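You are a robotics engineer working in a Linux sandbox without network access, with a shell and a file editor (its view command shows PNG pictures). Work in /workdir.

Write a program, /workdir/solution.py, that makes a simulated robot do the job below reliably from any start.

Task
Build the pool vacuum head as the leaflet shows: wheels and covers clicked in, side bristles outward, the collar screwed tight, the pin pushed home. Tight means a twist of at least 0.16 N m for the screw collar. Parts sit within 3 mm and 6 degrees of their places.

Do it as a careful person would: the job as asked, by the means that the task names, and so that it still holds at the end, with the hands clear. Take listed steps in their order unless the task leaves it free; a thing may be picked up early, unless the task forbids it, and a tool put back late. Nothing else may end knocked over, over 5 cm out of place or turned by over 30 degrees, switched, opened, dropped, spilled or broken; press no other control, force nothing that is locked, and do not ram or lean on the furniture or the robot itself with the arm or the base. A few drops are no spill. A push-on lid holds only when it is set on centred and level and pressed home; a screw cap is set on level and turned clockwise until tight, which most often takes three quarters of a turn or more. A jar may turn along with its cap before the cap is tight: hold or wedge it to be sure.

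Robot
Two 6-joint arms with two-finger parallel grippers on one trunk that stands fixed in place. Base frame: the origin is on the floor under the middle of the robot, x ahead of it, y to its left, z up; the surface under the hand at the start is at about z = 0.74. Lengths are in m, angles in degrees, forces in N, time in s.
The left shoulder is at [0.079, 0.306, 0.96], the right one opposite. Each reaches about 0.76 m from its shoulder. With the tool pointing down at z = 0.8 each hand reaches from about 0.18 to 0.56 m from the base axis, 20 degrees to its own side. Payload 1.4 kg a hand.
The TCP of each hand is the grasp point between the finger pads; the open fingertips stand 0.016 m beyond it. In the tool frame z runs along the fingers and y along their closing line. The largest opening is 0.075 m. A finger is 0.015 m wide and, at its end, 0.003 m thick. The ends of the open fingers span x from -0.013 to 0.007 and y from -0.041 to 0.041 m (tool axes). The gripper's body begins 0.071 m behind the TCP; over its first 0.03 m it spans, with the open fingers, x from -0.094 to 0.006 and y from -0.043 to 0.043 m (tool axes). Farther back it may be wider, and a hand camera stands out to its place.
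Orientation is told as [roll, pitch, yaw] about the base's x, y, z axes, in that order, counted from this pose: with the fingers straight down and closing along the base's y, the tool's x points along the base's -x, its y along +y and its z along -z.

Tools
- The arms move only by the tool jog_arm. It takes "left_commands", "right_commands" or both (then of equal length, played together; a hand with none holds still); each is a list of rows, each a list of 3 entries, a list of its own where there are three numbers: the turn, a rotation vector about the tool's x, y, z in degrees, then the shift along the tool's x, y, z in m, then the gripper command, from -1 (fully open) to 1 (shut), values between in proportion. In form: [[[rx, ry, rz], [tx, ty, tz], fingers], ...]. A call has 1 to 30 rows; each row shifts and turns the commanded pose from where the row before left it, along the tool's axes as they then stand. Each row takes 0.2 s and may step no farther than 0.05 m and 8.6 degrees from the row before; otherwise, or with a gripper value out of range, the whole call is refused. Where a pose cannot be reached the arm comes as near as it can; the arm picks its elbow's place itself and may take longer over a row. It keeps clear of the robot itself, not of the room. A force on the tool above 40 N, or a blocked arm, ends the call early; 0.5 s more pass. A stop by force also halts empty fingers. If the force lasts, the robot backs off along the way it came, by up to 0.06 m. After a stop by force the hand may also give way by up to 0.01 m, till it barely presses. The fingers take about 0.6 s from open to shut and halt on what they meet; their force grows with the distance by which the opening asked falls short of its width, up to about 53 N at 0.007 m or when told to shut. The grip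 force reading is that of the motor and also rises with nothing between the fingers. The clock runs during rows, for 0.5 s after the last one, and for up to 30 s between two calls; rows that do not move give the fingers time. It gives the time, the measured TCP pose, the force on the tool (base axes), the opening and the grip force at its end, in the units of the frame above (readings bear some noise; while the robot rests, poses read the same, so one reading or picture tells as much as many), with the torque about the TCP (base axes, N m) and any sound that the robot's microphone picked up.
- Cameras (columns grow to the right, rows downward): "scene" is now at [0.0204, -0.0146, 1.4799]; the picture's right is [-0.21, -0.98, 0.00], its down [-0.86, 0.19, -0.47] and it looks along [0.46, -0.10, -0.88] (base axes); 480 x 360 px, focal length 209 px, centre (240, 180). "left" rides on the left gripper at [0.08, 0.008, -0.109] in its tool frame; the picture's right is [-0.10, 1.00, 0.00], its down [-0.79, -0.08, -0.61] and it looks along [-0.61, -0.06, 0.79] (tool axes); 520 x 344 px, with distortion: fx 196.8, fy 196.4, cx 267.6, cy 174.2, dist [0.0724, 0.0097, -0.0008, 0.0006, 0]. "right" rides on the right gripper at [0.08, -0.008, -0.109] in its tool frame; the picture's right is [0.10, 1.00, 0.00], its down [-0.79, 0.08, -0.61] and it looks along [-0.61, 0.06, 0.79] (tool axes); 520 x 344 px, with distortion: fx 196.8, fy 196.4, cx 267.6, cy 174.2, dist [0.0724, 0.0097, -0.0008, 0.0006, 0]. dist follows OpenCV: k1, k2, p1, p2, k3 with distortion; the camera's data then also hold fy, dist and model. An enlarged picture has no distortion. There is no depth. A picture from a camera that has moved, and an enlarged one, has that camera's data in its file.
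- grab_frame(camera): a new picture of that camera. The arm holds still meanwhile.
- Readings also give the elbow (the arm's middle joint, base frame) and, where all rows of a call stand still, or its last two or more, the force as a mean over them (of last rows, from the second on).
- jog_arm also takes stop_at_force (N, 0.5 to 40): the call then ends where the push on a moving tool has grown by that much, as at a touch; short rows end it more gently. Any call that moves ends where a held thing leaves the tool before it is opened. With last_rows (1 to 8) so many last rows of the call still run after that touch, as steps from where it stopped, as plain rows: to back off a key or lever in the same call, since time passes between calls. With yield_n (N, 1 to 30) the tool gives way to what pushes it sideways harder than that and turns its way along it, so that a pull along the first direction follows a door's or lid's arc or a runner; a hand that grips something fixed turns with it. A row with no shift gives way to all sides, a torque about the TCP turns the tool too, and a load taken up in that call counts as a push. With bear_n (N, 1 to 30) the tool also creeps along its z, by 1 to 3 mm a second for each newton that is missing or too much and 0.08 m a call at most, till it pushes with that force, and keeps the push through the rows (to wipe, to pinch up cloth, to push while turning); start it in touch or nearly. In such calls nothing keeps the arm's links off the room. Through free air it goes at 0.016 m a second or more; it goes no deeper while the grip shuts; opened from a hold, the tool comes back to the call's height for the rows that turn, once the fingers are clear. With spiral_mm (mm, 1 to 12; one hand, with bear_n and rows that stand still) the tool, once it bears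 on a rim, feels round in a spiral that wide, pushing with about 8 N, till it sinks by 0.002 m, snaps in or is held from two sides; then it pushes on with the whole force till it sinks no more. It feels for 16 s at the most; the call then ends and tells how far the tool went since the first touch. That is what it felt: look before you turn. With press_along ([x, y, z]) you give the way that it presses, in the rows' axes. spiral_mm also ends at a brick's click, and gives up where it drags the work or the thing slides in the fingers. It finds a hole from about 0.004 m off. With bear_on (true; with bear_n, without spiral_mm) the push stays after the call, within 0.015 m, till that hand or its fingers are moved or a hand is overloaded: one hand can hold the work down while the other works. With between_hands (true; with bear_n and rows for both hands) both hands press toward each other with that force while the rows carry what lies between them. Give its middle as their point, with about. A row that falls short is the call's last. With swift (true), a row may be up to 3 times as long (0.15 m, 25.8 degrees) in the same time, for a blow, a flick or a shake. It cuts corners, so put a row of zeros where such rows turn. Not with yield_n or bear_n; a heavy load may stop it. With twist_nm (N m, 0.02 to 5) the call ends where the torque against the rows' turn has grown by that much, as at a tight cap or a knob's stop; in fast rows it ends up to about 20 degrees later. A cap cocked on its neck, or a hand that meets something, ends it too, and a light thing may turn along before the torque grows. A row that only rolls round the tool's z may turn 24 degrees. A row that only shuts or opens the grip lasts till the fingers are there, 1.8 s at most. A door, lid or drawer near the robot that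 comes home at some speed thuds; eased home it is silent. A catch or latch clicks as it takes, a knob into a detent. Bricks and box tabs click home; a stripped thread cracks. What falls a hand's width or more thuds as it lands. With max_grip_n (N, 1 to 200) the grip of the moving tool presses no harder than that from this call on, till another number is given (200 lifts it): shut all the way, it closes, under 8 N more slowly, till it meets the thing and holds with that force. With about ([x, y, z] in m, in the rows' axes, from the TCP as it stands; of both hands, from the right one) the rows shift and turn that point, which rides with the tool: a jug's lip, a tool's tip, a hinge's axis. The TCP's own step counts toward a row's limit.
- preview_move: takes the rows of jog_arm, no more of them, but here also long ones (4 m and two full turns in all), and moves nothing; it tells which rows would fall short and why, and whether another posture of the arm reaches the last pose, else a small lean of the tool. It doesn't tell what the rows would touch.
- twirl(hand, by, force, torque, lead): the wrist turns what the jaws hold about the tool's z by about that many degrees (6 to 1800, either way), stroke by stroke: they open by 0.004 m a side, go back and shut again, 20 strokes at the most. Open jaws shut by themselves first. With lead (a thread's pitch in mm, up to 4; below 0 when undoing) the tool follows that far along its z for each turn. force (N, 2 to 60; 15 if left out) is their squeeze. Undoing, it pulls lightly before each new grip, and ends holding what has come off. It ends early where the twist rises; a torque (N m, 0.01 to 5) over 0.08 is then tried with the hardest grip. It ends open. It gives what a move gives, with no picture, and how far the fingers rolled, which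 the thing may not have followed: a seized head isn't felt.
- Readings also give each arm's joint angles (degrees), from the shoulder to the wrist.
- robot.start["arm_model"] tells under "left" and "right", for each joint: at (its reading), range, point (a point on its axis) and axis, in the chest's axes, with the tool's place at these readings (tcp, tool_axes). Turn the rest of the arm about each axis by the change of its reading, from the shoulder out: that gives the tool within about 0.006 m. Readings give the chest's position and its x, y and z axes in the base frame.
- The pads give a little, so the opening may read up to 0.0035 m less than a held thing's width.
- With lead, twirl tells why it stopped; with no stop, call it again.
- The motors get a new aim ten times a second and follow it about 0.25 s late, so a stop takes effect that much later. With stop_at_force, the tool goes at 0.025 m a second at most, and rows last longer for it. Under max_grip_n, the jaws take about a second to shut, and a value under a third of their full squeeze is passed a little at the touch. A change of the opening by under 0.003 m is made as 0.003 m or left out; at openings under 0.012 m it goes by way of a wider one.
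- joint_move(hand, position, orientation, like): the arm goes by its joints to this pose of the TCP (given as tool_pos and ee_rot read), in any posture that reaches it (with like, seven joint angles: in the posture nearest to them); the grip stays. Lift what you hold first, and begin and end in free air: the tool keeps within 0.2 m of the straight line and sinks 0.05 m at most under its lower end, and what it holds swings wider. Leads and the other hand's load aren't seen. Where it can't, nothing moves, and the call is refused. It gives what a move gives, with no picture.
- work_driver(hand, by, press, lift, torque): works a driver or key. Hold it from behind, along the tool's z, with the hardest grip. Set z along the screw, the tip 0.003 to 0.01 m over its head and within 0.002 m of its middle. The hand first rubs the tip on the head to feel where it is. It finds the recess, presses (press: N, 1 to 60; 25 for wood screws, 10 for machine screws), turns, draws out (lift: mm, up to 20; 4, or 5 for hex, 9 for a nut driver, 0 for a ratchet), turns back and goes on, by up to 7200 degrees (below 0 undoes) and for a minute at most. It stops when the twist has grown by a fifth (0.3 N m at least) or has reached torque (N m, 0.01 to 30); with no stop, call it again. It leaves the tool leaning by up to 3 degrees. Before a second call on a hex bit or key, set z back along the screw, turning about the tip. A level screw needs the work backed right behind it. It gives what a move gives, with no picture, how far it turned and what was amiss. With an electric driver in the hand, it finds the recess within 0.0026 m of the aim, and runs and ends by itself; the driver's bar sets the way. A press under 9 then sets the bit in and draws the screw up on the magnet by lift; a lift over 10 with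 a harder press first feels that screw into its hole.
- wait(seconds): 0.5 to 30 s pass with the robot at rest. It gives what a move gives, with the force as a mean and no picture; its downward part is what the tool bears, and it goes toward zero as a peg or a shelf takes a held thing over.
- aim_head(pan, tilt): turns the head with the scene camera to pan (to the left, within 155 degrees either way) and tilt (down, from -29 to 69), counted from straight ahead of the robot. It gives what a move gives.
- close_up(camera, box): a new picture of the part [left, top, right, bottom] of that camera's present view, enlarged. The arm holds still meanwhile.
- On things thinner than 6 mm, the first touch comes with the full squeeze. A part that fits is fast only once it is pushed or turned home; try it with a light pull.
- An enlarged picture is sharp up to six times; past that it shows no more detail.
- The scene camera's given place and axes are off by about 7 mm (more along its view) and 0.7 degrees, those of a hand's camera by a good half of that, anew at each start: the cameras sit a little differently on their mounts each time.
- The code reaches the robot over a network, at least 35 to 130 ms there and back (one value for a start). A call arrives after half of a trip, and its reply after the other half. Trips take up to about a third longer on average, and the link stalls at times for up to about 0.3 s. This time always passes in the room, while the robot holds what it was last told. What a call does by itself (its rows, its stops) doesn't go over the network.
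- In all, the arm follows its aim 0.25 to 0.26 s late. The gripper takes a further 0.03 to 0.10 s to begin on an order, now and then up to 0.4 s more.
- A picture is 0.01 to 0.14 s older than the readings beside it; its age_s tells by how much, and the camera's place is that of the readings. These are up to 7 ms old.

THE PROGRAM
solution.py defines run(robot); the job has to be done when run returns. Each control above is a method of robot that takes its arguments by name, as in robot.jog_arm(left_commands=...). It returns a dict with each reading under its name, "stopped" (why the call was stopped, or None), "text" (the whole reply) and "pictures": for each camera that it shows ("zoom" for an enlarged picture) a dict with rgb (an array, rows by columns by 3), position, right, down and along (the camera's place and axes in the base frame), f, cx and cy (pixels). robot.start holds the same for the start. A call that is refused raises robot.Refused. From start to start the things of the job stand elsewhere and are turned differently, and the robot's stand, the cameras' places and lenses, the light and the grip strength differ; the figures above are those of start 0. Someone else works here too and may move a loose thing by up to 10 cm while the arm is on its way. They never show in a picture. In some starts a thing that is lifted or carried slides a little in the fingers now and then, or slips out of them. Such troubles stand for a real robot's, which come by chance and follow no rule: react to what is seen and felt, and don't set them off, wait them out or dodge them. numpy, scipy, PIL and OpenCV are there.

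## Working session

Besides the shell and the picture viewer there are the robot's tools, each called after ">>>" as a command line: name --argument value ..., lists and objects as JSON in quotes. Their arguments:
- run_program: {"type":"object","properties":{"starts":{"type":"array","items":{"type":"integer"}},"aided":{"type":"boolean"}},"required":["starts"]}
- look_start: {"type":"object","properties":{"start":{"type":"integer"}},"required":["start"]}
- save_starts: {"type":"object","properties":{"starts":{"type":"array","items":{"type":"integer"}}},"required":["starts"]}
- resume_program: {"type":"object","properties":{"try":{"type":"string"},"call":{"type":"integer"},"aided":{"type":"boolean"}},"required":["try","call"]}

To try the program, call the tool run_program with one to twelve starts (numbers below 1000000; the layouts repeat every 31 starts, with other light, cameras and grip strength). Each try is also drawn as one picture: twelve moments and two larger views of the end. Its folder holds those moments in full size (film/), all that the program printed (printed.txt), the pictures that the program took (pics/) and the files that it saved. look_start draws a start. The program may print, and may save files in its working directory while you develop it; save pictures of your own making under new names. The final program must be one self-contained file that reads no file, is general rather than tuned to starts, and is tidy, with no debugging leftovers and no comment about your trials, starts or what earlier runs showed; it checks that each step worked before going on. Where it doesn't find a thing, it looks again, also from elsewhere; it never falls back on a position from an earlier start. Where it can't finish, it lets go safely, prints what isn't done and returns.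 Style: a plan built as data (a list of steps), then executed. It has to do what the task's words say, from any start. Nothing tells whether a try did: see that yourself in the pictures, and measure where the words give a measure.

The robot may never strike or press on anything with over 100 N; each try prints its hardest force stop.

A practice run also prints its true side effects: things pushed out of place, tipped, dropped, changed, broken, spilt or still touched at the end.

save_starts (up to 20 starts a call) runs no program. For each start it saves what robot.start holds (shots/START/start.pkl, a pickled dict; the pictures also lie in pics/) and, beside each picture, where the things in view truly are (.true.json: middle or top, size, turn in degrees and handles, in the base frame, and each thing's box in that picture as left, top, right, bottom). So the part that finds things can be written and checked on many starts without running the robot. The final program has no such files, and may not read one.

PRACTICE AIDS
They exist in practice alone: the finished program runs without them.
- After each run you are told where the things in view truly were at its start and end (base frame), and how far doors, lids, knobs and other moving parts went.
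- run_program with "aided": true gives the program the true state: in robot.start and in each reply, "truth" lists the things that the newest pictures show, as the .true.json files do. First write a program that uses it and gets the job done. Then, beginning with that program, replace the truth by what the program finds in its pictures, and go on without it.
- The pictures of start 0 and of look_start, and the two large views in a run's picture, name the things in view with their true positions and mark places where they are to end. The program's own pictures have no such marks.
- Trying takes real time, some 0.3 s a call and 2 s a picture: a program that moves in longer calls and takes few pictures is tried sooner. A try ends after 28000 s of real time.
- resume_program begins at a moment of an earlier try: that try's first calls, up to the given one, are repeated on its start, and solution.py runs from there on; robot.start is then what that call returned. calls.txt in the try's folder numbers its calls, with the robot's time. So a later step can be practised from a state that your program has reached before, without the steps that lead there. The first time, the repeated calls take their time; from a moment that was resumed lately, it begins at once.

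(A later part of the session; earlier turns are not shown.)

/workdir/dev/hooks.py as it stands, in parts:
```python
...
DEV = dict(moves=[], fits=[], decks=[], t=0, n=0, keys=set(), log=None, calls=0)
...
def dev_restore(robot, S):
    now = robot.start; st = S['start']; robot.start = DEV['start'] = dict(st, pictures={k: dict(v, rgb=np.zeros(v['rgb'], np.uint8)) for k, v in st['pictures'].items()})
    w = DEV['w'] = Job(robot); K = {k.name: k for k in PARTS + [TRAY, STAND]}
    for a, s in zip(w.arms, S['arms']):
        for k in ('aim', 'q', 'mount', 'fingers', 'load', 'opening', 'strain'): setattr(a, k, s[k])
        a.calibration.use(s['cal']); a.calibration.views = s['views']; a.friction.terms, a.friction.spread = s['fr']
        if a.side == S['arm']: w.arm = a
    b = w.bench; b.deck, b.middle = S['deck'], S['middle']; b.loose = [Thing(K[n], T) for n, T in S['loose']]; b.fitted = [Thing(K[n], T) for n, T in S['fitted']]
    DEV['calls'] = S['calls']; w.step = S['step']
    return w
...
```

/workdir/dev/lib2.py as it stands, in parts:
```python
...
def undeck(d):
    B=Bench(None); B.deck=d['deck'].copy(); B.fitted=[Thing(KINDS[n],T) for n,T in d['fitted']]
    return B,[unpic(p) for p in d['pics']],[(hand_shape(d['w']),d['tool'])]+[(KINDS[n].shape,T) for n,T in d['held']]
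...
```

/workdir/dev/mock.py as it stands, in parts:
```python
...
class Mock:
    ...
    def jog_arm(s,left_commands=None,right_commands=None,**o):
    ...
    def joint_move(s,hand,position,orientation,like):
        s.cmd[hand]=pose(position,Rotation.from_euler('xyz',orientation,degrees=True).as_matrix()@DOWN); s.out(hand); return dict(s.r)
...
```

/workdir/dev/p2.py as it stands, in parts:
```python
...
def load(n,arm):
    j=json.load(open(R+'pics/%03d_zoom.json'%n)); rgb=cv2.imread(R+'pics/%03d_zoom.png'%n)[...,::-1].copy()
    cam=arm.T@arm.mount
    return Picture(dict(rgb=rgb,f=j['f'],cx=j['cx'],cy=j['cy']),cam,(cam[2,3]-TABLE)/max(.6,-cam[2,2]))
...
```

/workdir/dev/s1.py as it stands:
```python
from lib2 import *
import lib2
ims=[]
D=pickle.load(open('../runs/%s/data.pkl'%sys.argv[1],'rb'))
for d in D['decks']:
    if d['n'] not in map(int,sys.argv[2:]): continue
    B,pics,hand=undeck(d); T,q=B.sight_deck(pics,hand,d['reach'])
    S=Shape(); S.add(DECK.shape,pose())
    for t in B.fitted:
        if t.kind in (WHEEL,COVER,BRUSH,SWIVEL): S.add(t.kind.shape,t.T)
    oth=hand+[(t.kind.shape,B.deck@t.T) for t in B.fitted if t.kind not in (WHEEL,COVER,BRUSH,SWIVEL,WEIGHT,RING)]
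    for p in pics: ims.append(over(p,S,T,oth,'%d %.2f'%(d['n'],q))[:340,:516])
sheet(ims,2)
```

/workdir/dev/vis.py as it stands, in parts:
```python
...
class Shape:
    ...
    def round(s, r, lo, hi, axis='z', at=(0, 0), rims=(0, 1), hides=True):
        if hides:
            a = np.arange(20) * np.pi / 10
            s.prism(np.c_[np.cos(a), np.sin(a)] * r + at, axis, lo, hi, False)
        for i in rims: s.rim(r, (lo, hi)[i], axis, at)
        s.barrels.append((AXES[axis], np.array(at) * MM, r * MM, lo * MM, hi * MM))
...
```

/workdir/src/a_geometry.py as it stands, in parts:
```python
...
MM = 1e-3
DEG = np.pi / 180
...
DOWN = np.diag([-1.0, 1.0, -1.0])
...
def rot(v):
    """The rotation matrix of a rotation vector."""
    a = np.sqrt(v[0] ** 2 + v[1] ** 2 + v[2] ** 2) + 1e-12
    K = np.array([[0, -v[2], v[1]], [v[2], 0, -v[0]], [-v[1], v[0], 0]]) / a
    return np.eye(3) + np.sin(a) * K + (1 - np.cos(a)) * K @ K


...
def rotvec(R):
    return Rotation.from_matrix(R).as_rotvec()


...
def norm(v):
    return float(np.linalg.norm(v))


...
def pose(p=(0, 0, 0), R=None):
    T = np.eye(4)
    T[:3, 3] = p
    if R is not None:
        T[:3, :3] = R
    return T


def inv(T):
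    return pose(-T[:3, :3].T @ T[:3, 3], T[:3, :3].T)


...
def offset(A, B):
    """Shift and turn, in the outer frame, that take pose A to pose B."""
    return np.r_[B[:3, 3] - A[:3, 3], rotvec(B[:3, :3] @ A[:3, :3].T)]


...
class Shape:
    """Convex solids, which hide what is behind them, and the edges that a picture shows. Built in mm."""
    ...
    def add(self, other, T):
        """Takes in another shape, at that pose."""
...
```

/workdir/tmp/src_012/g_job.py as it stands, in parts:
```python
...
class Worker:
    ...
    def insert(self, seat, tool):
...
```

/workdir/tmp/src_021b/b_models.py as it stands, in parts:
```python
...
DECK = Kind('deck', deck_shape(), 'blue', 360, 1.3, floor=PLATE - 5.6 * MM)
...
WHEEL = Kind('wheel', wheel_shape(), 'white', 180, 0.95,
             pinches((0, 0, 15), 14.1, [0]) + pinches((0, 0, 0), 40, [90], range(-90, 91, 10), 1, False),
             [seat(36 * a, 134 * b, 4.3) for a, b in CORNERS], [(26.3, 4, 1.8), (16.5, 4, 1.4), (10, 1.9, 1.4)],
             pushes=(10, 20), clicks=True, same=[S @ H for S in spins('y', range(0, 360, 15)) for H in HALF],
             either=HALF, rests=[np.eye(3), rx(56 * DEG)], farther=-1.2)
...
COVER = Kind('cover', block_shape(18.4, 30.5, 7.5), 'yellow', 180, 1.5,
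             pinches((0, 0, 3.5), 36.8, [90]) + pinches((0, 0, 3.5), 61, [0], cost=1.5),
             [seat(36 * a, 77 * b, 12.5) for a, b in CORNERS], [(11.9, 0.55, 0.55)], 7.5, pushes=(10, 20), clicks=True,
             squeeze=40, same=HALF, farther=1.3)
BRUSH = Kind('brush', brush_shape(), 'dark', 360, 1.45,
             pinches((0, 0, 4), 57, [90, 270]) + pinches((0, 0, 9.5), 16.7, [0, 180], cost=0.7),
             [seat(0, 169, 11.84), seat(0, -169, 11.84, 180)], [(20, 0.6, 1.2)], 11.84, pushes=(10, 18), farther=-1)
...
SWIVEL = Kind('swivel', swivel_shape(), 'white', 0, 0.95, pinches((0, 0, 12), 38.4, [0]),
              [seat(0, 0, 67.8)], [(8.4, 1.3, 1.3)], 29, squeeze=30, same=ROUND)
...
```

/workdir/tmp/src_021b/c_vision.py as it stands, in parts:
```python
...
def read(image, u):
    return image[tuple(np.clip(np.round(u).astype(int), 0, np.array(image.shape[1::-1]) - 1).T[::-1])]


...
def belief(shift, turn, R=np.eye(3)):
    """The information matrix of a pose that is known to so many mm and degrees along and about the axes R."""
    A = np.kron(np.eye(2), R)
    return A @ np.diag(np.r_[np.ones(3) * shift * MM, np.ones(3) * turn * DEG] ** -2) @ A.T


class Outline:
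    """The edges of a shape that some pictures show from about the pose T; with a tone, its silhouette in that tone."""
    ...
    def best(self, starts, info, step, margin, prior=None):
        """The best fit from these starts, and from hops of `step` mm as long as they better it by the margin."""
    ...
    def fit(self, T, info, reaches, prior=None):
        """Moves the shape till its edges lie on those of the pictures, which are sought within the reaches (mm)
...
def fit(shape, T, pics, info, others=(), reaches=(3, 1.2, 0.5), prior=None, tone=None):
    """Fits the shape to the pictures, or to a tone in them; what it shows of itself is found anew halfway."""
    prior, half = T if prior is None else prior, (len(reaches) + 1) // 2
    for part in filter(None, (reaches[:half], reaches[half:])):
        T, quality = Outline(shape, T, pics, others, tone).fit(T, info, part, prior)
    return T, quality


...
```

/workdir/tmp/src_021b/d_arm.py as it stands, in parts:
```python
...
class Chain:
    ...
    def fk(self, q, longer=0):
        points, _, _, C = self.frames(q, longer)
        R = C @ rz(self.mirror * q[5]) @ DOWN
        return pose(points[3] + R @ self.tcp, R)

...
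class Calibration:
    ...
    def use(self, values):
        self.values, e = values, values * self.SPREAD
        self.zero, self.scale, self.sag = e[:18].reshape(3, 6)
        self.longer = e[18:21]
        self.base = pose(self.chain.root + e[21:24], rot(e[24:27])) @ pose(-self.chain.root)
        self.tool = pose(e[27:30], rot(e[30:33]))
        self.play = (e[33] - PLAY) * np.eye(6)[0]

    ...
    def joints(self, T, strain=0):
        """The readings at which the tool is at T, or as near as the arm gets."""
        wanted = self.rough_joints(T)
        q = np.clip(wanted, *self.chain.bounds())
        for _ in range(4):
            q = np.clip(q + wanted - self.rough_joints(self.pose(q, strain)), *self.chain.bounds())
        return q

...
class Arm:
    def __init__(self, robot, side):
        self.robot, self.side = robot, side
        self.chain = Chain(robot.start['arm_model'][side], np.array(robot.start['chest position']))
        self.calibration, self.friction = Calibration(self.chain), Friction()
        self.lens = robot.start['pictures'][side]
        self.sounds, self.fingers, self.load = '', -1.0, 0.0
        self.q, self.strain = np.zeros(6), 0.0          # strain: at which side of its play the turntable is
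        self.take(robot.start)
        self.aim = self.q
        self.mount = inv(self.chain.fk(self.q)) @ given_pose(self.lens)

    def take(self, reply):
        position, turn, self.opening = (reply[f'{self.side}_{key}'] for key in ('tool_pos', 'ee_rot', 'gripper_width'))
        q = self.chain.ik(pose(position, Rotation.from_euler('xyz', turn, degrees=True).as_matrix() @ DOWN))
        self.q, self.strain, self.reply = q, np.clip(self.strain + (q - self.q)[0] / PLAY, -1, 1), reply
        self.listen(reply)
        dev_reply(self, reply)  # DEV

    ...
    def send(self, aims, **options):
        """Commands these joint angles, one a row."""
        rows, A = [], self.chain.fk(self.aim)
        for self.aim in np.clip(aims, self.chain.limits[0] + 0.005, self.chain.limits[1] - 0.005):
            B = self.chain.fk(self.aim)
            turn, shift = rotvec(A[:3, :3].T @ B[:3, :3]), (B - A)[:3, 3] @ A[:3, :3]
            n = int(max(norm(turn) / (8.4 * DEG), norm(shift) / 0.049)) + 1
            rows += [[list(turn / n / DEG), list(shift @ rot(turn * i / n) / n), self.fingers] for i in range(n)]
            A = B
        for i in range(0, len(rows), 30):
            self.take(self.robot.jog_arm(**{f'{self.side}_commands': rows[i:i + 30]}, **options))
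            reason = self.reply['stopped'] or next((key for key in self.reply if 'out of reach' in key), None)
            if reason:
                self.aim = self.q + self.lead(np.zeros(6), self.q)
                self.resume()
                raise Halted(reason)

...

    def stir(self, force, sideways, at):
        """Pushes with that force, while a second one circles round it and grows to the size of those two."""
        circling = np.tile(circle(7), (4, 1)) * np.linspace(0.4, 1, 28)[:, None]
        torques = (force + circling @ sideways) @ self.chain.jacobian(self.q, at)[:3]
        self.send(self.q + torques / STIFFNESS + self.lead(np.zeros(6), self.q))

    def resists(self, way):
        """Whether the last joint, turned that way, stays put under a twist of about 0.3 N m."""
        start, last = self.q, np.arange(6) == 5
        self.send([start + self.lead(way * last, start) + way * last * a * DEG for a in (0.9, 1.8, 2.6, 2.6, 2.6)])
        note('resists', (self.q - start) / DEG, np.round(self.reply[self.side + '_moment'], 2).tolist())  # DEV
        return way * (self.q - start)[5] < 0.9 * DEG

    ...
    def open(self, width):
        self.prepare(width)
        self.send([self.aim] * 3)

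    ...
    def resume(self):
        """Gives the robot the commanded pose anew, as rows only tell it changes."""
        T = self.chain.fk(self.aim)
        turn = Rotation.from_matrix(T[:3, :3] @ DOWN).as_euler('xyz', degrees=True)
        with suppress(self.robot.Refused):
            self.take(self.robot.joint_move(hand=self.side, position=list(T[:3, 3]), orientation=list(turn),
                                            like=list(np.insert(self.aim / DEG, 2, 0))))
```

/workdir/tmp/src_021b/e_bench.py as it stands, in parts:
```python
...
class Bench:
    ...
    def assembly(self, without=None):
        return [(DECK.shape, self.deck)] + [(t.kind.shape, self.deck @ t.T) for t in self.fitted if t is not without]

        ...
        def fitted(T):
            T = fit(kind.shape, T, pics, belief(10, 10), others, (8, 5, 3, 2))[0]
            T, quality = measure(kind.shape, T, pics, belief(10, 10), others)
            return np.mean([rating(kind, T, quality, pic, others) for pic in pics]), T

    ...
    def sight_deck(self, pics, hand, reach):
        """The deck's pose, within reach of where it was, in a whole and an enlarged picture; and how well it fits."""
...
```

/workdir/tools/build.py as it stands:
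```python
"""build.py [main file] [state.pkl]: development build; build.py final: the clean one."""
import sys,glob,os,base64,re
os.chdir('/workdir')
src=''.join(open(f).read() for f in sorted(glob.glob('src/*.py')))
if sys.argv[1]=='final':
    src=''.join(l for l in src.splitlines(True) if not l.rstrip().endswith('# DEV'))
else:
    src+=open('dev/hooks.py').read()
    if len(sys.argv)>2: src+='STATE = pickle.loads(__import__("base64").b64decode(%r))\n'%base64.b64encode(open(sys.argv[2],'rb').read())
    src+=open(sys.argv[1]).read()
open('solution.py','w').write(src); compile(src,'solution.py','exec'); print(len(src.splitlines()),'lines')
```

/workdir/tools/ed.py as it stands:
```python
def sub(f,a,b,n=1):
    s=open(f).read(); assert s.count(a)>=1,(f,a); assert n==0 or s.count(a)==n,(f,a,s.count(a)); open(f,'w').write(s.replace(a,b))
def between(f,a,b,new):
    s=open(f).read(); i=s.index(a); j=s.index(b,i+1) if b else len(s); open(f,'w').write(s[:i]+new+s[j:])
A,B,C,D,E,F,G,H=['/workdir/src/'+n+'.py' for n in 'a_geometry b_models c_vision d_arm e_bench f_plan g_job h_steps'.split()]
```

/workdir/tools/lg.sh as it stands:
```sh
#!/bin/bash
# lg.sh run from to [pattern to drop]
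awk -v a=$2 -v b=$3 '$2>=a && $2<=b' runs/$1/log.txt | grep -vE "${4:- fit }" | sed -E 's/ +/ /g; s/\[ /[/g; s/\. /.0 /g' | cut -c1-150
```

```bash
cd /workdir; head -30 runs/021_start111/calls.txt | cut -c1-200; grep -n joint_move runs/021_start111/calls.txt | sed -n 20,24p | cut -c1-250; grep -n "STEP" runs/021_start111/log.txt | tail -8; diff <(grep -A14 "def squeeze_pin" tmp/src_017/h_steps.py) /dev/null | head -20; cat dev/x21.py
```

```text
1 0.8 s joint_move
2 6.8 s jog_arm
3 7.6 s joint_move
4 13.4 s jog_arm
5 14.5 s aim_head
6 14.6 s grab_frame
7 14.6 s close_up
8 14.7 s close_up
9 14.8 s close_up
10 15.1 s close_up
11 15.2 s close_up
12 15.2 s close_up
13 15.3 s close_up
14 15.4 s close_up
15 35.1 s joint_move
16 42.1 s jog_arm
17 43.6 s jog_arm
18 45.2 s jog_arm
19 45.3 s close_up
20 46.9 s jog_arm
21 46.9 s close_up
22 48.5 s jog_arm
23 48.6 s close_up
24 48.7 s close_up
25 56.3 s jog_arm
26 58.7 s jog_arm
27 58.7 s close_up
28 58.8 s close_up
29 64.8 s jog_arm
30 64.9 s close_up
411:411 676.5 s joint_move
432:432 706.1 s joint_move
445:445 732.1 s joint_move
512:512 824.7 s joint_move
530:530 859.6 s joint_move
483: 773  1240 STEP 15 fit the ring real 2749 cpu 124
508: 818  1308 STEP 16 fit the swivel real 2871 cpu 130
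532: 859  1372 STEP 17 fit the collar real 2984 cpu 134
565: 905  1443 STEP 18 screw the collar tight real 3133 cpu 140
663:1229  2100 STEP 19 fit the fork real 5025 cpu 177
710:1323  2224 STEP 20 fit the pin real 5412 cpu 183
782:1443  2383 STEP 21 push the pin home real 5792 cpu 197
788:1459  2416 STEP 22 take the hands clear real 5886 cpu 197
RNG = np.random.default_rng(); DROPS = {}
_listen = Arm.listen
def listen(arm, reply):
    if reply.get('truth'): DEV['truth'] = reply['truth']
    _listen(arm, reply)
Arm.listen = listen
_travel = Worker.travel
def travel(w, goal):
    if w.hold and DROPS.get(w.kind.name, 0) > 0 and w.hold.fits and not DEV.get('busy'):
        DROPS[w.kind.name] -= 1; arm, b = w.arm, w.bench; part = w.held(); DEV['busy'] = True
        rel = Relief(b.obstacles()); pts = cloud(w.kind.shape, 8 * MM)
        for _ in range(400):
            deck = RNG.random() < .55; f = RNG.random()
            p = apply(b.deck, np.array([RNG.uniform(-.08, .08), RNG.uniform(-.185, .185), 0])) if deck else part[:3, 3] * f + goal[:3, 3] * (1 - f)
            tilt = RNG.uniform(0, 20 if deck else 60) * DEG; a = RNG.uniform(0, 7)
            T = pose(p, rot(np.array([np.cos(a), np.sin(a), 0]) * tilt) @ rz(RNG.uniform(-1, 1)) @ part[:3, :3]); T = shifted(T, UP * (RNG.uniform(.015, .045) - rel.gap(apply(T, pts), 2)))
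            tool = T @ w.hold.tool
            if T[2, 3] < .87 and np.isfinite(reach_cost(arm, tool[None], [0 * UP, .06 * UP])[0] + crowding_cost(tool[None], w.hold.width, rel)[0]): break
        try: _travel(w, tool)
        finally: DEV['busy'] = False
        note('DROP', w.kind.name, deck, T[:3, 3] * 1e3, 'tilt %.0f' % (tilt / DEG)); width = w.hold.width
        arm.open(width + 8 * MM); arm.open(width + 8 * MM); arm.shut(30); w.check_grip()
    return _travel(w, goal)
Worker.travel = travel
_identify = Bench.identify
def identify(b, kind, point, views):
    ok = _identify(b, kind, point, views); T = b.loose[-1].T if ok else pose(point)
    near = sorted((t for t in DEV.get('truth') or [] if isinstance(t, dict)), key=lambda t: norm(np.array(t.get('middle', t.get('top', [9, 9, 9]))) - T[:3, 3]))[:1]
    note('IDENT', kind.name, ok, T[:3, 3] * 1e3, 'up', np.round(T[2, :3], 2).tolist(), str(near)[:150]); return ok
Bench.identify = identify

class Rubbing(Seating):
    def insist(self):
        gate = self.next_gate(); side = self.bench.deck[:3, :3] @ self.across[np.argmin(gate[1:])]; arm = self.arm
        arm.press(self.way() * 2.5, self.tip(), self.way() * 2 * MM, 3)
        J = arm.chain.jacobian(arm.q, self.tip())[:3]; n = 56
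        wave = np.sin(np.arange(n) * 2 * np.pi / 8) * np.linspace(.8, 3, n)
        arm.send(arm.aim + np.outer(wave, side @ J / STIFFNESS)); arm.relax(2)
class Spiral(Seating):
    def insist(self):
        arm = self.arm
        r = arm.robot.jog_arm(**{arm.side + '_commands': [[[0, 0, 0], [0, 0, 0], arm.fingers]] * 3}, bear_n=5, spiral_mm=2, press_along=list(self.way() @ arm.T[:3, :3]))
        arm.take(r); note('SPIRAL', {k: str(v)[:200] for k, v in r.items() if not k.startswith(('left_', 'right_', 'chest', 'head', 'text', 'truth', 'pictures'))})
        arm.aim = arm.q + arm.lead(np.zeros(6), arm.q); arm.resume()
class ForkTrials:
    def __init__(s, w, seat, tool): s.a = w, seat, tool
    def run(s):
        for trial in range(9):
            self = (Seating, Rubbing, Spiral)[trial % 3](*s.a); note('TRIAL fork', trial); d0 = self.bench.deck; out = []; t0 = DEV['t']
            if trial % 3: self.odds = np.roll(self.odds, RNG.choice([-4, 4], 2), (0, 1))
            self.approach(); self.set_out(self.kind.gates[0])
            for _ in range(8):
                gate = self.next_gate()
                if gate is None:
                    self.push_home(); self.arm.relax(); self.look(); break
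                self.try_gate(gate); out.append(int(gate[0]))
            note('RESULT fork', type(self).__name__, out, '%.1f' % self.standing()[0], self.standing()[1], 'deck', offset(d0, self.bench.deck)[[0, 1, 5]] / [MM, MM, DEG], DEV['t'] - t0)
            self.arm.rise(0.05)
        Seating(*s.a).run()
def run(robot):
    k = dev_claim('x21')
    if k % 5 == 2:
        SEATINGS[FORK] = ForkTrials; steps = [0, 5, 6, 7, 8, 19, 20, 21]
    elif k % 5 in (0, 3):
        steps = [0, 5, 6, 7, 8, 9, 10]; DROPS.update(weight=5, cover=2)
    elif k % 5 == 1:
        steps = [0, 1, 2, 5, 6, 13, 15]; DROPS.update(wheel=2, weight=2, brush=1, ring=1)
    else:
        steps = [0, 5, 16, 17, 19, 20]; DROPS.update(weight=1, swivel=1, collar=1, fork=1, pin=1)
    print('group', k % 5); dev_run(robot, steps, go_on=True)
```

```bash
cd /workdir; tools/lg.sh 021_start111 1443 1760 " fit |SEATED|deck moved" | head -40; cd dev; python - <<'E'
import pickle,numpy as np
np.set_printoptions(precision=2,suppress=True,linewidth=200)
D=pickle.load(open('../runs/021_start111/data.pkl','rb'))
for m in D['moves']:
    if 1443<m['t']<1720: print(int(m['t']),'d',np.degrees(m['goal']-m['q0']).round(1),'err',np.degrees(m['q']-m['goal']))
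E
```

```text
 905 1443 STATE 17
 905 1443 STEP 18 screw the collar tight real 3133 cpu 140
 905 1443 best hold -3.1 11 right [46.7 51.9 67.3 53.1 83.5 -26.3] [44.6 52.0 66.9 59.9 97.2 70.9]
 916 1459 trim 3 [0.0 1.5 0.0 -0.1 -1.1 0.5]
 919 1462 trim 1 [0.0 -0.2 0.0 -1.0 0.3 0.0 ]
 922 1475 stroke 0 False w 55.0 [-1.5 1.5 -1.1 -0.2 0.1 -99.8] [0.09, -0.14, 0.02] [-8.0 -7.5 -0.6]
 928 1485 trim 0 [0.0 0.2 0.0 -0.0 -0.9 0.1]
 930 1498 KEYS {'stopped in row 30 (right hand)': 'the torque grew by the amount asked; the commanded pose is now the measured one'}
 930 1498 STOPPED stopped in row 30 (right hand): the torque grew by the amount asked; the commanded pose is now the measured one | time: 1497.8 left_
 932 1500 resists [-0.1 0.1 -0.1 0.3 0.0 2.2] [0.4, -0.16, 0.11]
 933 1502 resists [-0.0 0.0 -0.1 0.5 0.2 2.4] [0.41, -0.16, 0.15]
 934 1503 resists [-0.1 0.0 0.0 0.3 0.2 2.3] [0.4, -0.17, 0.14]
 934 1503 stroke 1 False w 54.3 [-1.1 1.2 -0.7 -0.8 1.2 -80.4] [0.4, -0.17, 0.14] [-5.9 -6.3 -1.2]
 939 1512 trim 0 [0.0 -1.1 0.0 -0.7 0.6 -0.3]
 942 1526 stroke 2 False w 55.0 [-2.0 1.9 -0.6 -0.8 0.5 -99.3] [0.39, -0.33, 0.09] [-3.5 -4.3 0.3]
 949 1538 trim 1 [0.0 -0.4 0.0 -0.6 -0.9 0.0 ]
 952 1553 stroke 3 False w 54.3 [-2.0 2.7 -1.2 -1.4 0.6 -99.7] [0.55, -0.3, 0.01] [-0.8 -0.9 -0.2]
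 959 1565 trim 1 [0.0 -0.5 0.0 -0.5 1.4 -0.0 ]
 962 1581 stroke 4 False w 55.0 [-1.1 0.7 -1.2 -0.8 0.2 -99.9] [0.3, -0.2, 0.01] [0.5 -2.1 -0.2]
 970 1595 trim 2 [0.0 0.1 0.0 0.7 0.6 0.2]
 973 1607 stroke 5 False w 54.3 [-1.3 0.0 -0.9 -0.2 -0.3 -99.9] [-0.05, 0.02, 0.06] [-2.8 -3.9 0.9]
 982 1622 trim 3 [0.0 -0.1 0.0 0.2 0.4 -0.2]
 985 1636 stroke 6 False w 55.0 [-1.1 0.7 -0.8 0.1 -0.6 -99.8] [0.37, -0.21, -0.06] [-3.5 -4.7 0.2]
1003 1664 trim 11 [0.0 1.9 0.0 12.1 5.0 0.4]
1005 1670 KEYS {'stopped in row 5 (right hand)': 'the held thing left the tool; the commanded pose is now the measured one'}
1005 1670 STOPPED stopped in row 5 (right hand): the held thing left the tool; the commanded pose is now the measured one | time: 1669.7 left_tool_pos
1006 1670 stroke 7 False w 0.0 [6.6 9.2 2.0 4.0 -2.5 -6.9] [0.01, 0.02, -0.01] [-3.7 -4.2 -0.7]
1016 1684 trim 5 [0.0 1.0 0.0 0.9 -0.1 0.2]
1019 1698 stroke 8 False w 54.6 [-0.5 -0.5 -1.2 -0.1 -0.3 -99.9] [0.24, -0.22, 0.02] [1.0 -0.3 0.7]
1035 1722 trim 10 [0.0 0.4 0.0 -0.2 -0.0 0.2]
1038 1738 stroke 9 False w 54.8 [-1.5 1.2 -1.2 -0.1 -0.2 -100.1] [0.36, -0.12, 0.04] [0.7 -2.0 0.4]
1047 1753 trim 3 [0.0 1.1 0.0 -0.7 0.7 0.1]
1446 d [ 0.  -1.7 -4.8  6.6  0.   0. ] err [-0.09 -0.37 -0.4   0.16 -0.02 -0.09]
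1449 d [  3.    9.8 -16.7  13.5  11.7  20.7] err [-0.1   0.1   0.21 -0.27 -0.43 -0.25]
1452 d [ 0.4  1.5  8.  -9.5  0.4  0.4] err [-0.05  0.27  0.16 -0.24 -0.13  0.3 ]
1454 d [ 0.   1.   1.6 -2.7  0.  -0.4] err [-0.03  0.09  0.28 -0.27 -0.08 -0.26]
1460 d [ 0.   1.1  1.1 -1.9 -0.9  0.4] err [ 0.09 -0.12  0.28 -0.1   0.03  0.13]
1475 d [-2.4  0.4 -0.2  6.3 13.1 97. ] err [ 0.07 -0.14 -0.16  0.59 -0.09  0.07]
1485 d [  1.9  -0.2   0.7  -6.9 -13.6 -97.3] err [-0.    0.07 -0.17  0.16 -0.14 -0.14]
1511 d [  2.2  -0.2   0.4  -3.9 -11.4 -77.5] err [ 0.04  0.19 -0.1   0.18  0.26  0.27]
1525 d [-2.3  0.3 -0.1  6.2 13.5 96.8] err [ 0.04 -0.15 -0.05  0.35 -0.51 -0.31]
1535 d [  2.   -0.2   0.1  -6.7 -13.1 -96.8] err [ 0.06  0.09 -0.06  0.44 -0.07  0.04]
1552 d [-2.   0.3 -0.   6.  13.9 97.3] err [-0.1  -0.03 -0.23  0.48 -0.71 -0.23]
1562 d [  2.2  -0.3   0.1  -6.6 -12.9 -96.9] err [ 0.15  0.32 -0.49  0.79  0.01  0.13]
1581 d [-2.2  0.1  0.4  5.8 13.7 97.2] err [-0.04 -0.16 -0.02  0.31 -0.33 -0.11]
1591 d [  2.1  -0.2   0.   -6.6 -13.4 -97.1] err [ 0.2   0.04 -0.   -0.31  0.08  0.03]
1607 d [-2.5  0.1  0.4  6.  13.2 97.2] err [ 0.19 -0.16 -0.24  0.51  0.36  0.  ]
1616 d [  1.9  -0.2   0.3  -6.8 -14.1 -97.1] err [ 0.24  0.31 -0.87  0.5   0.08  0.32]
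1635 d [-2.5 -0.2  1.1  5.3 13.  96.8] err [ 0.13 -0.22 -0.13  0.44  0.18  0.28]
1645 d [  1.9  -0.2   0.3  -6.8 -14.  -97.6] err [ 0.43  0.03 -0.6   0.06  0.02  0.29]
1649 d [0.  0.  0.  0.  1.2 0. ] err [ 0.02  0.05 -0.11 -0.02 -0.12  0.05]
1655 d [0.  0.  0.  1.7 0.  0. ] err [ 0.    0.15 -0.63  0.03  0.03 -0.08]
1658 d [0.  0.  0.  1.2 0.  0. ] err [-0.   -0.   -1.07  0.19 -0.05 -0.03]
1675 d [-0.8 -2.3  5.4  2.4 -1.3 -7.2] err [-0.06  0.25  0.2  -0.78 -0.1  -0.36]
1682 d [0.  0.  0.  1.2 0.  0. ] err [ 0.02  0.    0.02 -0.37  0.02  0.04]
1698 d [-2.3  0.1  0.8  5.6 13.3 97.2] err [ 0.02 -0.29 -0.16  0.36  0.24 -0.23]
1707 d [  2.1  -0.1   0.2  -6.6 -14.  -97. ] err [ 0.18 -0.01 -0.35  0.3   0.08  0.02]
```

```bash
cd /workdir; cat > dev/x22.py <<'E'
def run(robot):
    DEV['start'] = robot.start
    arm = Arm(robot, 'right'); np.set_printoptions(precision=2)
    def jog(rows):
        for i in range(0, len(rows), 30): arm.take(robot.jog_arm(right_commands=rows[i:i + 30]))
    def go(turn, shift): return [list(turn), list(shift), -1]
    Z = [0, 0, 0]
    def swing():
        """mean of the poses reached from both sides"""
        out = []
        for s in (1, -1):
            jog([go([0, 2 * s, 2 * s], [.01 * s, .01 * s, .01 * s])] * 2 + [go(Z, Z)] * 2)
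            rows = []; M = pose([.01 * s] * 3, rot(np.array([0, 2 * s, 2 * s]) * DEG)); Mi = inv(M)
            jog([go(rotvec(Mi[:3, :3]) / DEG, Mi[:3, 3])] * 2 + [go(Z, Z)] * 3); out.append(arm.q)
        return arm.chain.fk(np.mean(out, 0))
    arm.resume(); A = swing()
    for name, rows in (('nothing', []), ('zeros', [go(Z, Z)] * 90), ('shift 4e-5', [go(Z, [4e-5, 4e-5, -4e-5])] * 120), ('turn .04', [go([.04, .04, .04], Z)] * 90),
                       ('turn .004', [go([.004, .004, .004], Z)] * 240)):
        jog(rows); B = swing(); print(name, offset(pose(), inv(A) @ B) / np.repeat([MM, DEG], 3)); A = B
    arm.aim = arm.q; arm.resume(); A = swing(); q0 = arm.aim; e = np.eye(6)[5]
    for k in range(3):
        for _ in range(2):
            arm.send(q0 + np.outer(np.linspace(0, 90, 37), e) * DEG); arm.send(q0 + np.outer(np.linspace(90, 0, 23), e) * DEG)
        B = swing(); print('strokes', offset(pose(), inv(A) @ B) / np.repeat([MM, DEG], 3)); A = B
E
python tools/build.py dev/x22.py
```

```text
2531 lines
```

>>> run_program --starts '[31]'

```text
start 31: the program ran to its end; ended at 263 s after 78 calls; force stops 0; side effects: none; picture: runs/022_start31/film.png
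truly, at the start (base frame, m): vacuum head deck middle [0.346, -0.141, 0.771], turned -90.0 degrees; ballast weight middle [0.545, 0.374, 0.748], turned 38.0 degrees; ballast weight middle [0.346, 0.299, 0.748], turned -3.0 degrees; ballast weight middle [0.477, 0.248, 0.748], turned -17.0 degrees; ballast weight middle [0.377, 0.389, 0.748], turned -115.0 degrees; side brush middle [0.387, -0.488, 0.752], turned -52.0 degrees; side brush middle [0.546, -0.484, 0.752], turned -46.0 degrees; slip ring middle [0.488, 0.009, 0.756], turned -107.0 degrees; hose swivel middle [0.563, 0.091, 0.769], turned 89.0 degrees; pole fork middle [0.5, -0.336, 0.802], turned -109.0 degrees; vacuum wheel middle [0.205, 0.05, 0.76], turned 114.0 degrees; weight cover middle [0.432, -0.62, 0.748], turned 76.0 degrees; vacuum wheel middle [0.465, 0.351, 0.76], turned -73.0 degrees; weight cover middle [0.231, -0.479, 0.748], turned 1.0 degrees; vacuum wheel middle [0.632, 0.242, 0.76], turned -27.0 degrees; weight cover middle [0.218, -0.334, 0.748], turned 130.0 degrees
truly, at the end (base frame, m): vacuum head deck middle [0.346, -0.141, 0.771], turned -90.0 degrees; ballast weight middle [0.545, 0.374, 0.748], turned 38.0 degrees; ballast weight middle [0.346, 0.299, 0.748], turned -3.0 degrees; ballast weight middle [0.477, 0.248, 0.748], turned -17.0 degrees; ballast weight middle [0.377, 0.389, 0.748], turned -115.0 degrees; side brush middle [0.387, -0.488, 0.752], turned -52.0 degrees; slip ring middle [0.488, 0.009, 0.756], turned -107.0 degrees; hose swivel middle [0.563, 0.091, 0.769], turned 89.0 degrees; pole fork middle [0.5, -0.336, 0.802], turned -109.0 degrees; fork pin middle [0.572, -0.408, 0.748], turned 64.0 degrees; vacuum wheel middle [0.205, 0.05, 0.76], turned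 114.0 degrees; weight cover middle [0.432, -0.62, 0.748], turned 76.0 degrees; vacuum wheel middle [0.465, 0.351, 0.76], turned -73.0 degrees; weight cover middle [0.231, -0.479, 0.748], turned 1.0 degrees; vacuum wheel middle [0.632, 0.242, 0.76], turned -27.0 degrees; weight cover middle [0.218, -0.334, 0.748], turned 130.0 degrees
nothing [-0.54  0.14 -0.7   0.05 -0.1   0.05]
zeros [ 1.15 -1.48  1.15 -0.    0.2   0.15]
shift 4e-5 [-0.59  0.48  0.44  0.   -0.1  -0.15]
turn .04 [-2.93  1.47 -1.34  2.91  2.52  3.65]
turn .004 [ 1.7  -1.23 -0.06  0.34  0.51  0.02]
strokes [ 1.82  2.34  0.68 -0.    0.3  -0.01]
strokes [ 2.76  1.92  1.73  0.    0.4  -0.02]
strokes [ 1.79  2.25  0.62 -0.06  0.11  0.19]
```

```bash
cd /workdir; cat > /tmp/e2.py <<'E'
from ed import *
sub(D,'''        self.aim = self.q
        self.mount''','''        self.aim, self.sent = self.q, self.chain.fk(self.q)
        self.mount''')
between(D,'''        """Commands these joint angles, one a row."""''','''        for i in range(0, len(rows), 30):''','''        """Commands these joint angles, one a row. The robot rounds rows, so each makes up for the one before."""
        rows = []
        for self.aim in np.clip(aims, self.chain.limits[0] + 0.005, self.chain.limits[1] - 0.005):
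            goal = self.chain.fk(self.aim)
            step = offset(self.sent, goal)
            for left in range(int(max(norm(step[3:]) / (8.4 * DEG), norm(step[:3]) / 0.049)) + 1, 0, -1):
                shift, turn = offset(pose(), inv(self.sent) @ goal).reshape(2, 3) / left
                rows.append([np.round(turn / DEG, 2).tolist(), np.round(shift, 4).tolist(), self.fingers])
                self.sent = self.sent @ pose(rows[-1][1], rot(np.radians(rows[-1][0])))
''')
between(D,'''        T = self.chain.fk(self.aim)
        turn = Rot''',None,'''        self.sent = self.chain.fk(self.aim)
        turn = Rotation.from_matrix(self.sent[:3, :3] @ DOWN).as_euler('xyz', degrees=True)
        with suppress(self.robot.Refused):
            self.take(self.robot.joint_move(hand=self.side, position=list(self.sent[:3, 3]), orientation=list(turn),
                                            like=list(np.insert(self.aim / DEG, 2, 0))))
''')
between(D,'    def stir(self','    def resists','')
E
cd tools; PYTHONPATH=. python /tmp/e2.py; cd ..; python - <<'E'
s=open('dev/x22.py').read()
i=s.index("    arm.resume(); A = swing()\n"); j=s.index("    arm.aim = arm.q; arm.resume()")
s=s[:i]+s[j:]
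s=s.replace("range(3):\n        for _ in range(2)","range(4):\n        for _ in range(2)")
s=s.replace("""            jog([go([0, 2 * s, 2 * s], [.01 * s, .01 * s, .01 * s])] * 2 + [go(Z, Z)] * 2)
            rows = []; M = pose([.01 * s] * 3, rot(np.array([0, 2 * s, 2 * s]) * DEG)); Mi = inv(M)
            jog([go(rotvec(Mi[:3, :3]) / DEG, Mi[:3, 3])] * 2 + [go(Z, Z)] * 3); out.append(arm.q)""","""            q0 = arm.aim; arm.send([q0 + s * a * DEG for a in (3, 6, 6, 6, 4, 2, 1, 0, 0, 0)]); out.append(arm.q)""")
open('dev/x22.py','w').write(s)
E
python tools/build.py dev/x22.py
```

```text
2520 lines
```

>>> run_program --starts '[31]'

```text
start 31: the program ran to its end; ended at 141 s after 35 calls; force stops 0; side effects: none; picture: runs/023_start31/film.png
truly, at the start (base frame, m): vacuum head deck middle [0.346, -0.141, 0.771], turned -90.0 degrees; ballast weight middle [0.545, 0.374, 0.748], turned 38.0 degrees; ballast weight middle [0.346, 0.299, 0.748], turned -3.0 degrees; ballast weight middle [0.477, 0.248, 0.748], turned -17.0 degrees; ballast weight middle [0.377, 0.389, 0.748], turned -115.0 degrees; side brush middle [0.387, -0.488, 0.752], turned -52.0 degrees; side brush middle [0.546, -0.484, 0.752], turned -46.0 degrees; slip ring middle [0.488, 0.009, 0.756], turned -107.0 degrees; hose swivel middle [0.563, 0.091, 0.769], turned 89.0 degrees; pole fork middle [0.5, -0.336, 0.802], turned -109.0 degrees; vacuum wheel middle [0.205, 0.05, 0.76], turned 114.0 degrees; weight cover middle [0.432, -0.62, 0.748], turned 76.0 degrees; vacuum wheel middle [0.465, 0.351, 0.76], turned -73.0 degrees; weight cover middle [0.231, -0.479, 0.748], turned 1.0 degrees; vacuum wheel middle [0.632, 0.242, 0.76], turned -27.0 degrees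; weight cover middle [0.218, -0.334, 0.748], turned 130.0 degrees
truly, at the end (base frame, m): vacuum head deck middle [0.346, -0.141, 0.771], turned -90.0 degrees; ballast weight middle [0.545, 0.374, 0.748], turned 38.0 degrees; ballast weight middle [0.346, 0.299, 0.748], turned -3.0 degrees; ballast weight middle [0.477, 0.248, 0.748], turned -17.0 degrees; ballast weight middle [0.377, 0.389, 0.748], turned -115.0 degrees; side brush middle [0.387, -0.488, 0.752], turned -52.0 degrees; side brush middle [0.546, -0.484, 0.752], turned -46.0 degrees; slip ring middle [0.488, 0.009, 0.756], turned -107.0 degrees; hose swivel middle [0.563, 0.091, 0.769], turned 89.0 degrees; pole fork middle [0.5, -0.336, 0.802], turned -109.0 degrees; vacuum wheel middle [0.205, 0.05, 0.76], turned 114.0 degrees; weight cover middle [0.432, -0.62, 0.748], turned 76.0 degrees; vacuum wheel middle [0.465, 0.351, 0.76], turned -73.0 degrees; weight cover middle [0.231, -0.479, 0.748], turned 1.0 degrees; vacuum wheel middle [0.632, 0.242, 0.76], turned -27.0 degrees; weight cover middle [0.218, -0.334, 0.748], turned 130.0 degrees
strokes [ 0.68 -0.2  -0.76 -0.19 -0.1  -0.15]
strokes [-0.7  -0.39 -0.14 -0.01  0.15  0.1 ]
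strokes [ 1.04 -0.22  0.73  0.1   0.05 -0.  ]
strokes [-0.5   0.42 -0.53 -0.01  0.06 -0.05]
```

```bash
cd /workdir; python - <<'E'
s=open('dev/hooks.py').read()
s=s.replace("a.calibration.use(s['cal']);","a.sent = a.chain.fk(a.aim); a.calibration.use(s['cal']);")
open('dev/hooks.py','w').write(s)
E
cd dev; cat > s2.py <<'E'
from lib2 import *
import lib2
def model(B):
    S=Shape(); S.add(DECK.shape,pose()); oth=[]
    for t in B.fitted:
        if t.kind in (WHEEL,COVER,BRUSH,SWIVEL) and t is not B.fitted[-1]: S.add(t.kind.shape,t.T)
        else: oth.append((t.kind.shape,B.deck@t.T))
    return S,oth
def new(B,pics,hand,reach):
    others,T=hand+B.assembly()[1:],B.deck; S,oth=model(B); oth=hand+oth
    for reaches in [(30, 20), (12, 8), (5, 3)][reach <= 20 * MM:]:
        info = belief(reach / MM / 2, reach / MM / 8)
        T = Outline(DECK.shape, T, pics[:1], others, 'blue').fit(T, info, reaches, B.deck)[0]
    T = Outline(S, T, pics, oth, gap=8).best([B.deck, T], belief(6, 2), 4, 0.005)[0]
    T,q=fit(S, T, pics, belief(5, 2), oth, (1.2, 0.7))
    T2,q2=fit(DECK.shape, T, pics, belief(5, 2), others, (1.2, 0.7))
    return T,q,T2,q2
out=[]
for st in sys.argv[1:]:
    D=pickle.load(open('../runs/021_start%s/data.pkl'%st,'rb'))
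    for d in D['decks'][::2]:
        if len(d['fitted'])<9: continue
        B,pics,hand=undeck(d); t0=time.time(); T0,q0=B.sight_deck(pics,hand,d['reach']); t1=time.time(); T,q,T2,q2=new(B,pics,hand,d['reach'])
        out.append((st,d['n'],len(d['fitted']),d['held'][0][0] if d['held'] else '-',d['deck'],T0,q0,T,q,T2,q2,t1-t0,time.time()-t1))
pickle.dump(out,open('../tmp/s2_%s.pkl'%sys.argv[1],'wb'))
E
export OMP_NUM_THREADS=1; (python s2.py 93 96 98 104 & python s2.py 109 111 112 101; wait); cat > s3.py <<'E'
from lib2 import *
np.set_printoptions(precision=1)
O=sum((pickle.load(open(f,'rb')) for f in glob.glob('../tmp/s2_*.pkl')),[])
print(len(O),np.mean([o[-2:] for o in O],0))
for g,sel in (('cover',lambda o:o[3]=='cover'),('brush',lambda o:o[3]=='brush'),('ring..',lambda o:o[3] in('ring','swivel','collar')),('screw',lambda o:o[3]=='-' and o[2]==17),('fork',lambda o:o[3]=='fork'),('pin',lambda o:o[3]=='pin'),('end',lambda o:o[2]==19)):
    S=[o for o in O if sel(o)]; d=np.array([offset(o[5],o[7])/U for o in S])
    print(g,len(S),'q old',np.percentile([o[6] for o in S],[5,50]).round(2).tolist(),'new',np.percentile([o[8] for o in S],[5,50]).round(2).tolist(),'med',np.median(d,0),'mad',np.median(abs(d-np.median(d,0)),0)*1.5)
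for o in O:
    d=offset(o[5],o[7])/U
    if abs(d[:3]).max()>2 or o[8]<.4: print(*o[:4],'%.2f %.2f'%(o[6],o[8]),d,'prior->new',offset(o[4],o[7])[:3]/MM,'z %.1f'%(o[7][2,3]/MM-756))
E
python s3.py
```

```text
200 [0.3 0.6]
cover 26 q old [0.42, 0.5] new [0.43, 0.48] med [-0.   0.   0.1  0.1  0.   0. ] mad [0.  0.  0.1 0.1 0.1 0. ]
brush 22 q old [0.43, 0.47] new [0.43, 0.47] med [-0.  -0.   1.1  0.  -0.1  0. ] mad [0.2 0.1 0.6 0.4 0.1 0.1]
ring.. 26 q old [0.41, 0.49] new [0.46, 0.52] med [-0.  -0.   0.4 -0.   0.   0. ] mad [0.1 0.1 0.3 0.2 0.1 0. ]
screw 62 q old [0.29, 0.52] new [0.21, 0.49] med [-0.1 -0.2  0.5  0.1 -0.2 -0. ] mad [0.1 0.1 0.2 0.1 0.3 0. ]
fork 10 q old [0.44, 0.47] new [0.49, 0.51] med [-0.2  0.1  0.8 -0.  -0.  -0.1] mad [0.1 0.1 0.3 0.1 0.1 0.1]
pin 6 q old [0.43, 0.48] new [0.45, 0.47] med [ 0.1 -0.5  0.3 -0.  -0.  -0. ] mad [0.2 1.  0.4 0.2 0.3 0.1]
end 24 q old [0.18, 0.35] new [0.21, 0.41] med [-0.3  0.4  0.4  0.  -0.2 -0. ] mad [0.6 1.  1.5 0.3 0.7 0.4]
93 451 19 - 0.21 0.23 [ 2.9  6.3 -0.6 -1.8 -1.1  0.7] prior->new [ 2.9 11.5 -1.1] z -0.7
93 459 19 - 0.22 0.42 [ 0.4 -3.4 -1.2  0.5 -0.6  0.4] prior->new [-3.7  9.2  0.6] z 0.7
98 281 13 brush 0.47 0.46 [ 0.2 -0.1  2.6  0.8 -0.3 -0.1] prior->new [-0.1 -0.7  2.8] z 2.6
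109 228 12 brush 0.43 0.49 [-0.2  0.1  2.2 -0.7 -0.1 -0.1] prior->new [-0.2  2.1  1.1] z 0.9
109 525 19 - 0.47 0.48 [ 0.1  2.8 -0.3 -0.1  0.6 -0.1] prior->new [ 0.1 -1.1  0.9] z 0.6
109 528 19 - 0.40 0.39 [ 0.2  4.6 -0.3 -1.2  0.3 -0.9] prior->new [ 0.5  1.3 -0.6] z 0.2
109 532 19 - 0.52 0.44 [ 0.   2.1  0.6 -0.5 -0.  -0.7] prior->new [ 2.5 -1.5  0.1] z 0.6
109 535 19 - 0.35 0.38 [-1.3 -0.3  1.5  0.2  0.4  0.4] prior->new [-1.3  2.5  0.1] z 0.1
109 542 19 - 0.33 0.32 [ 0.8  1.  -1.6 -1.   0.  -2. ] prior->new [2.6 0.8 0.5] z 0.2
109 545 19 - 0.20 0.34 [-4.6  2.5 -0.6  0.3 -0.4 -2.4] prior->new [-5.5  1.  -0.5] z 1.2
109 548 19 - 0.16 0.21 [-5.6  4.9 -0.7  0.7  3.   0.1] prior->new [-5.3  4.6 -1.4] z 0.3
109 550 19 - 0.22 0.45 [-2.6 -2.2 -0.6  0.2 -0.1 -0.2] prior->new [-0.2 -1.2  0.7] z 0.7
109 556 19 - 0.24 0.15 [-6.5  0.8  3.5 -0.2 -2.2  0.1] prior->new [ 5.9  3.3 14.8] z 17.1
109 564 19 - 0.22 0.47 [ 0.1  0.6  3.5  0.8 -0.7  0.3] prior->new [-1.1 -4.5  1.8] z 0.5
109 567 19 - 0.18 0.23 [-5.4 -7.2  6.4  1.2 -0.7  1.6] prior->new [-4.3 -2.1  5.6] z 1.5
111 333 17 - 0.26 0.21 [ 0.4 -0.3  0.1 -1.2  1.2  0.4] prior->new [ -2.9   5.5 -17.5] z -17.9
111 335 17 - 0.28 0.23 [-0.2  0.2 -0.3  0.2 -0.4  0. ] prior->new [ -4.    5.6 -20.2] z -20.7
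111 337 17 - 0.29 0.25 [ 0.1  0.6  0.1  0.4  0.4 -0.1] prior->new [ -3.    5.5 -19.1] z -19.5
111 340 17 - 0.32 0.21 [-0.5 -0.7 -0.3 -0.2 -0.9 -0.1] prior->new [-0.3  0.1  1.4] z -18.1
111 343 17 - 0.30 0.20 [0.6 0.9 0.7 0.1 1.2 0. ] prior->new [-1.   1.1 -0.3] z -17.8
111 345 17 - 0.16 0.15 [ 0.3 -0.2 -0.  -0.2  0.5  0.1] prior->new [-15.7  -1.7   0.8] z -16.9
111 407 18 pin 0.44 0.46 [ 0.3 -2.2  0.4  0.1  0.   0. ] prior->new [ 0.5 -1.6  0.3] z 0.2
101 201 9 cover 0.40 0.40 [-0.   0.1  0.1  0.1 -0.  -0. ] prior->new [-0.1  0.2  0.3] z 0.4
101 319 14 - 0.36 0.39 [-0.  -0.   0.5 -0.2 -0.6 -0.1] prior->new [-1.7  1.6  0.1] z 0.9
```

```bash
cd /workdir; tools/lg.sh 021_start111 1740 2100 " fit |trim|resists" | head -44; cd dev; OMP_NUM_THREADS=1 python s1.py 021_start111 329 333 345
```

```text
1044 1748 SEATED collar 0.51 0.51 [-0.3 -0.3 1.8 -1.8 -0.9 0.0 ] [-0.4 -0.6 2.2] 
1044 1748 deck moved [0.8 -0.4 -0.1 0.1 -0.1 0.0 ]
1050 1766 stroke 10 False w 54.8 [-1.4 1.4 -1.0 0.4 -1.0 -99.9] [0.02, 0.03, 0.06] [-5.7 -5.8 -0.9]
1056 1775 SEATED collar 0.51 0.51 [-0.4 -0.3 0.9 -1.9 -1.0 -0.0 ] [-0.5 -0.6 1.3] 
1056 1775 deck moved [-0.4 0.3 0.1 -0.1 0.2 0.0 ]
1064 1798 stroke 11 False w 54.3 [-0.8 -0.4 -1.3 0.3 -1.1 -98.6] [0.3, -0.05, 0.27] [-2.7 -5.3 -0.2]
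1069 1807 SEATED collar 0.46 0.45 [-0.3 -0.3 0.1 -1.8 -0.3 0.0 ] [-0.4 -0.8 0.7] 
1069 1807 deck moved [1.0 -0.4 -0.2 0.1 -0.1 -0.2]
1084 1842 stroke 12 False w 0.0 [1.7 -35.7 -1.1 7.1 2.4 -102.2] [-0.06, 0.22, 0.06] [1.7 -2.7 1.7]
1090 1852 deck 0.26 [-4.2 6.0 -18.3 1.9 -1.3 -2.1]
1090 1852 TROUBLE Lost('the deck is not where it was') 
1105 1868 best hold -3.1 11 right [46.1 51.7 67.6 53.0 83.2 -26.5] [44.0 51.8 67.3 59.8 96.9 70.6]
1111 1887 deck 0.28 [-3.8 5.6 -20.0 0.3 2.2 -1.6]
1111 1887 TROUBLE Lost('the deck is not where it was') 
1125 1900 best hold -3.1 11 right [46.1 51.7 67.6 53.0 83.2 -26.5] [44.0 51.8 67.3 59.8 96.9 70.6]
1131 1921 deck 0.28 [-3.2 4.9 -19.2 -0.1 1.9 -1.5]
1134 1924 deck 0.33 [0.5 1.1 2.1 0.7 1.9 0.0 ]
1149 1951 deck 0.30 [-0.8 1.5 -0.2 0.4 0.2 0.2]
1164 1993 stroke 0 False w 0.2 [20.0 6.6 -20.6 0.4 5.8 -101.1] [0.13, -0.08, 0.06] [0.8 -1.2 -0.6]
1166 1994 HEARD pop
1170 2003 deck 0.16 [-16.0 -1.5 0.8 -0.6 -1.3 1.9]
1170 2003 TROUBLE Lost('the deck is not where it was') 
1185 2018 best hold -3.1 11 right [49.3 44.9 79.8 53.3 78.1 -73.3] [47.1 45.1 79.6 47.9 92.3 24.0 ]
1221 2087 KEYS {'stopped in row 29 (right hand)': 'the torque grew by the amount asked; the commanded pose is now the measured one'}
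1221 2087 STOPPED stopped in row 29 (right hand): the torque grew by the amount asked; the commanded pose is now the measured one | time: 2086.8 left_
1223 2089 stroke 0 True w 54.3 [-1.0 -0.2 -0.7 -1.7 -1.0 -62.5] [0.09, 0.05, 0.48] [-0.8 -0.9 0.2]
1228 2097 SEATED collar 0.57 0.57 [-0.0 0.0 -0.0 -1.8 -1.0 -0.0 ] [-0.0 0.1 -0.1] pop
1228 2097 deck moved [-0.4 0.7 -0.0 0.1 -0.1 -0.4]
1229 2100 STATE 18
```

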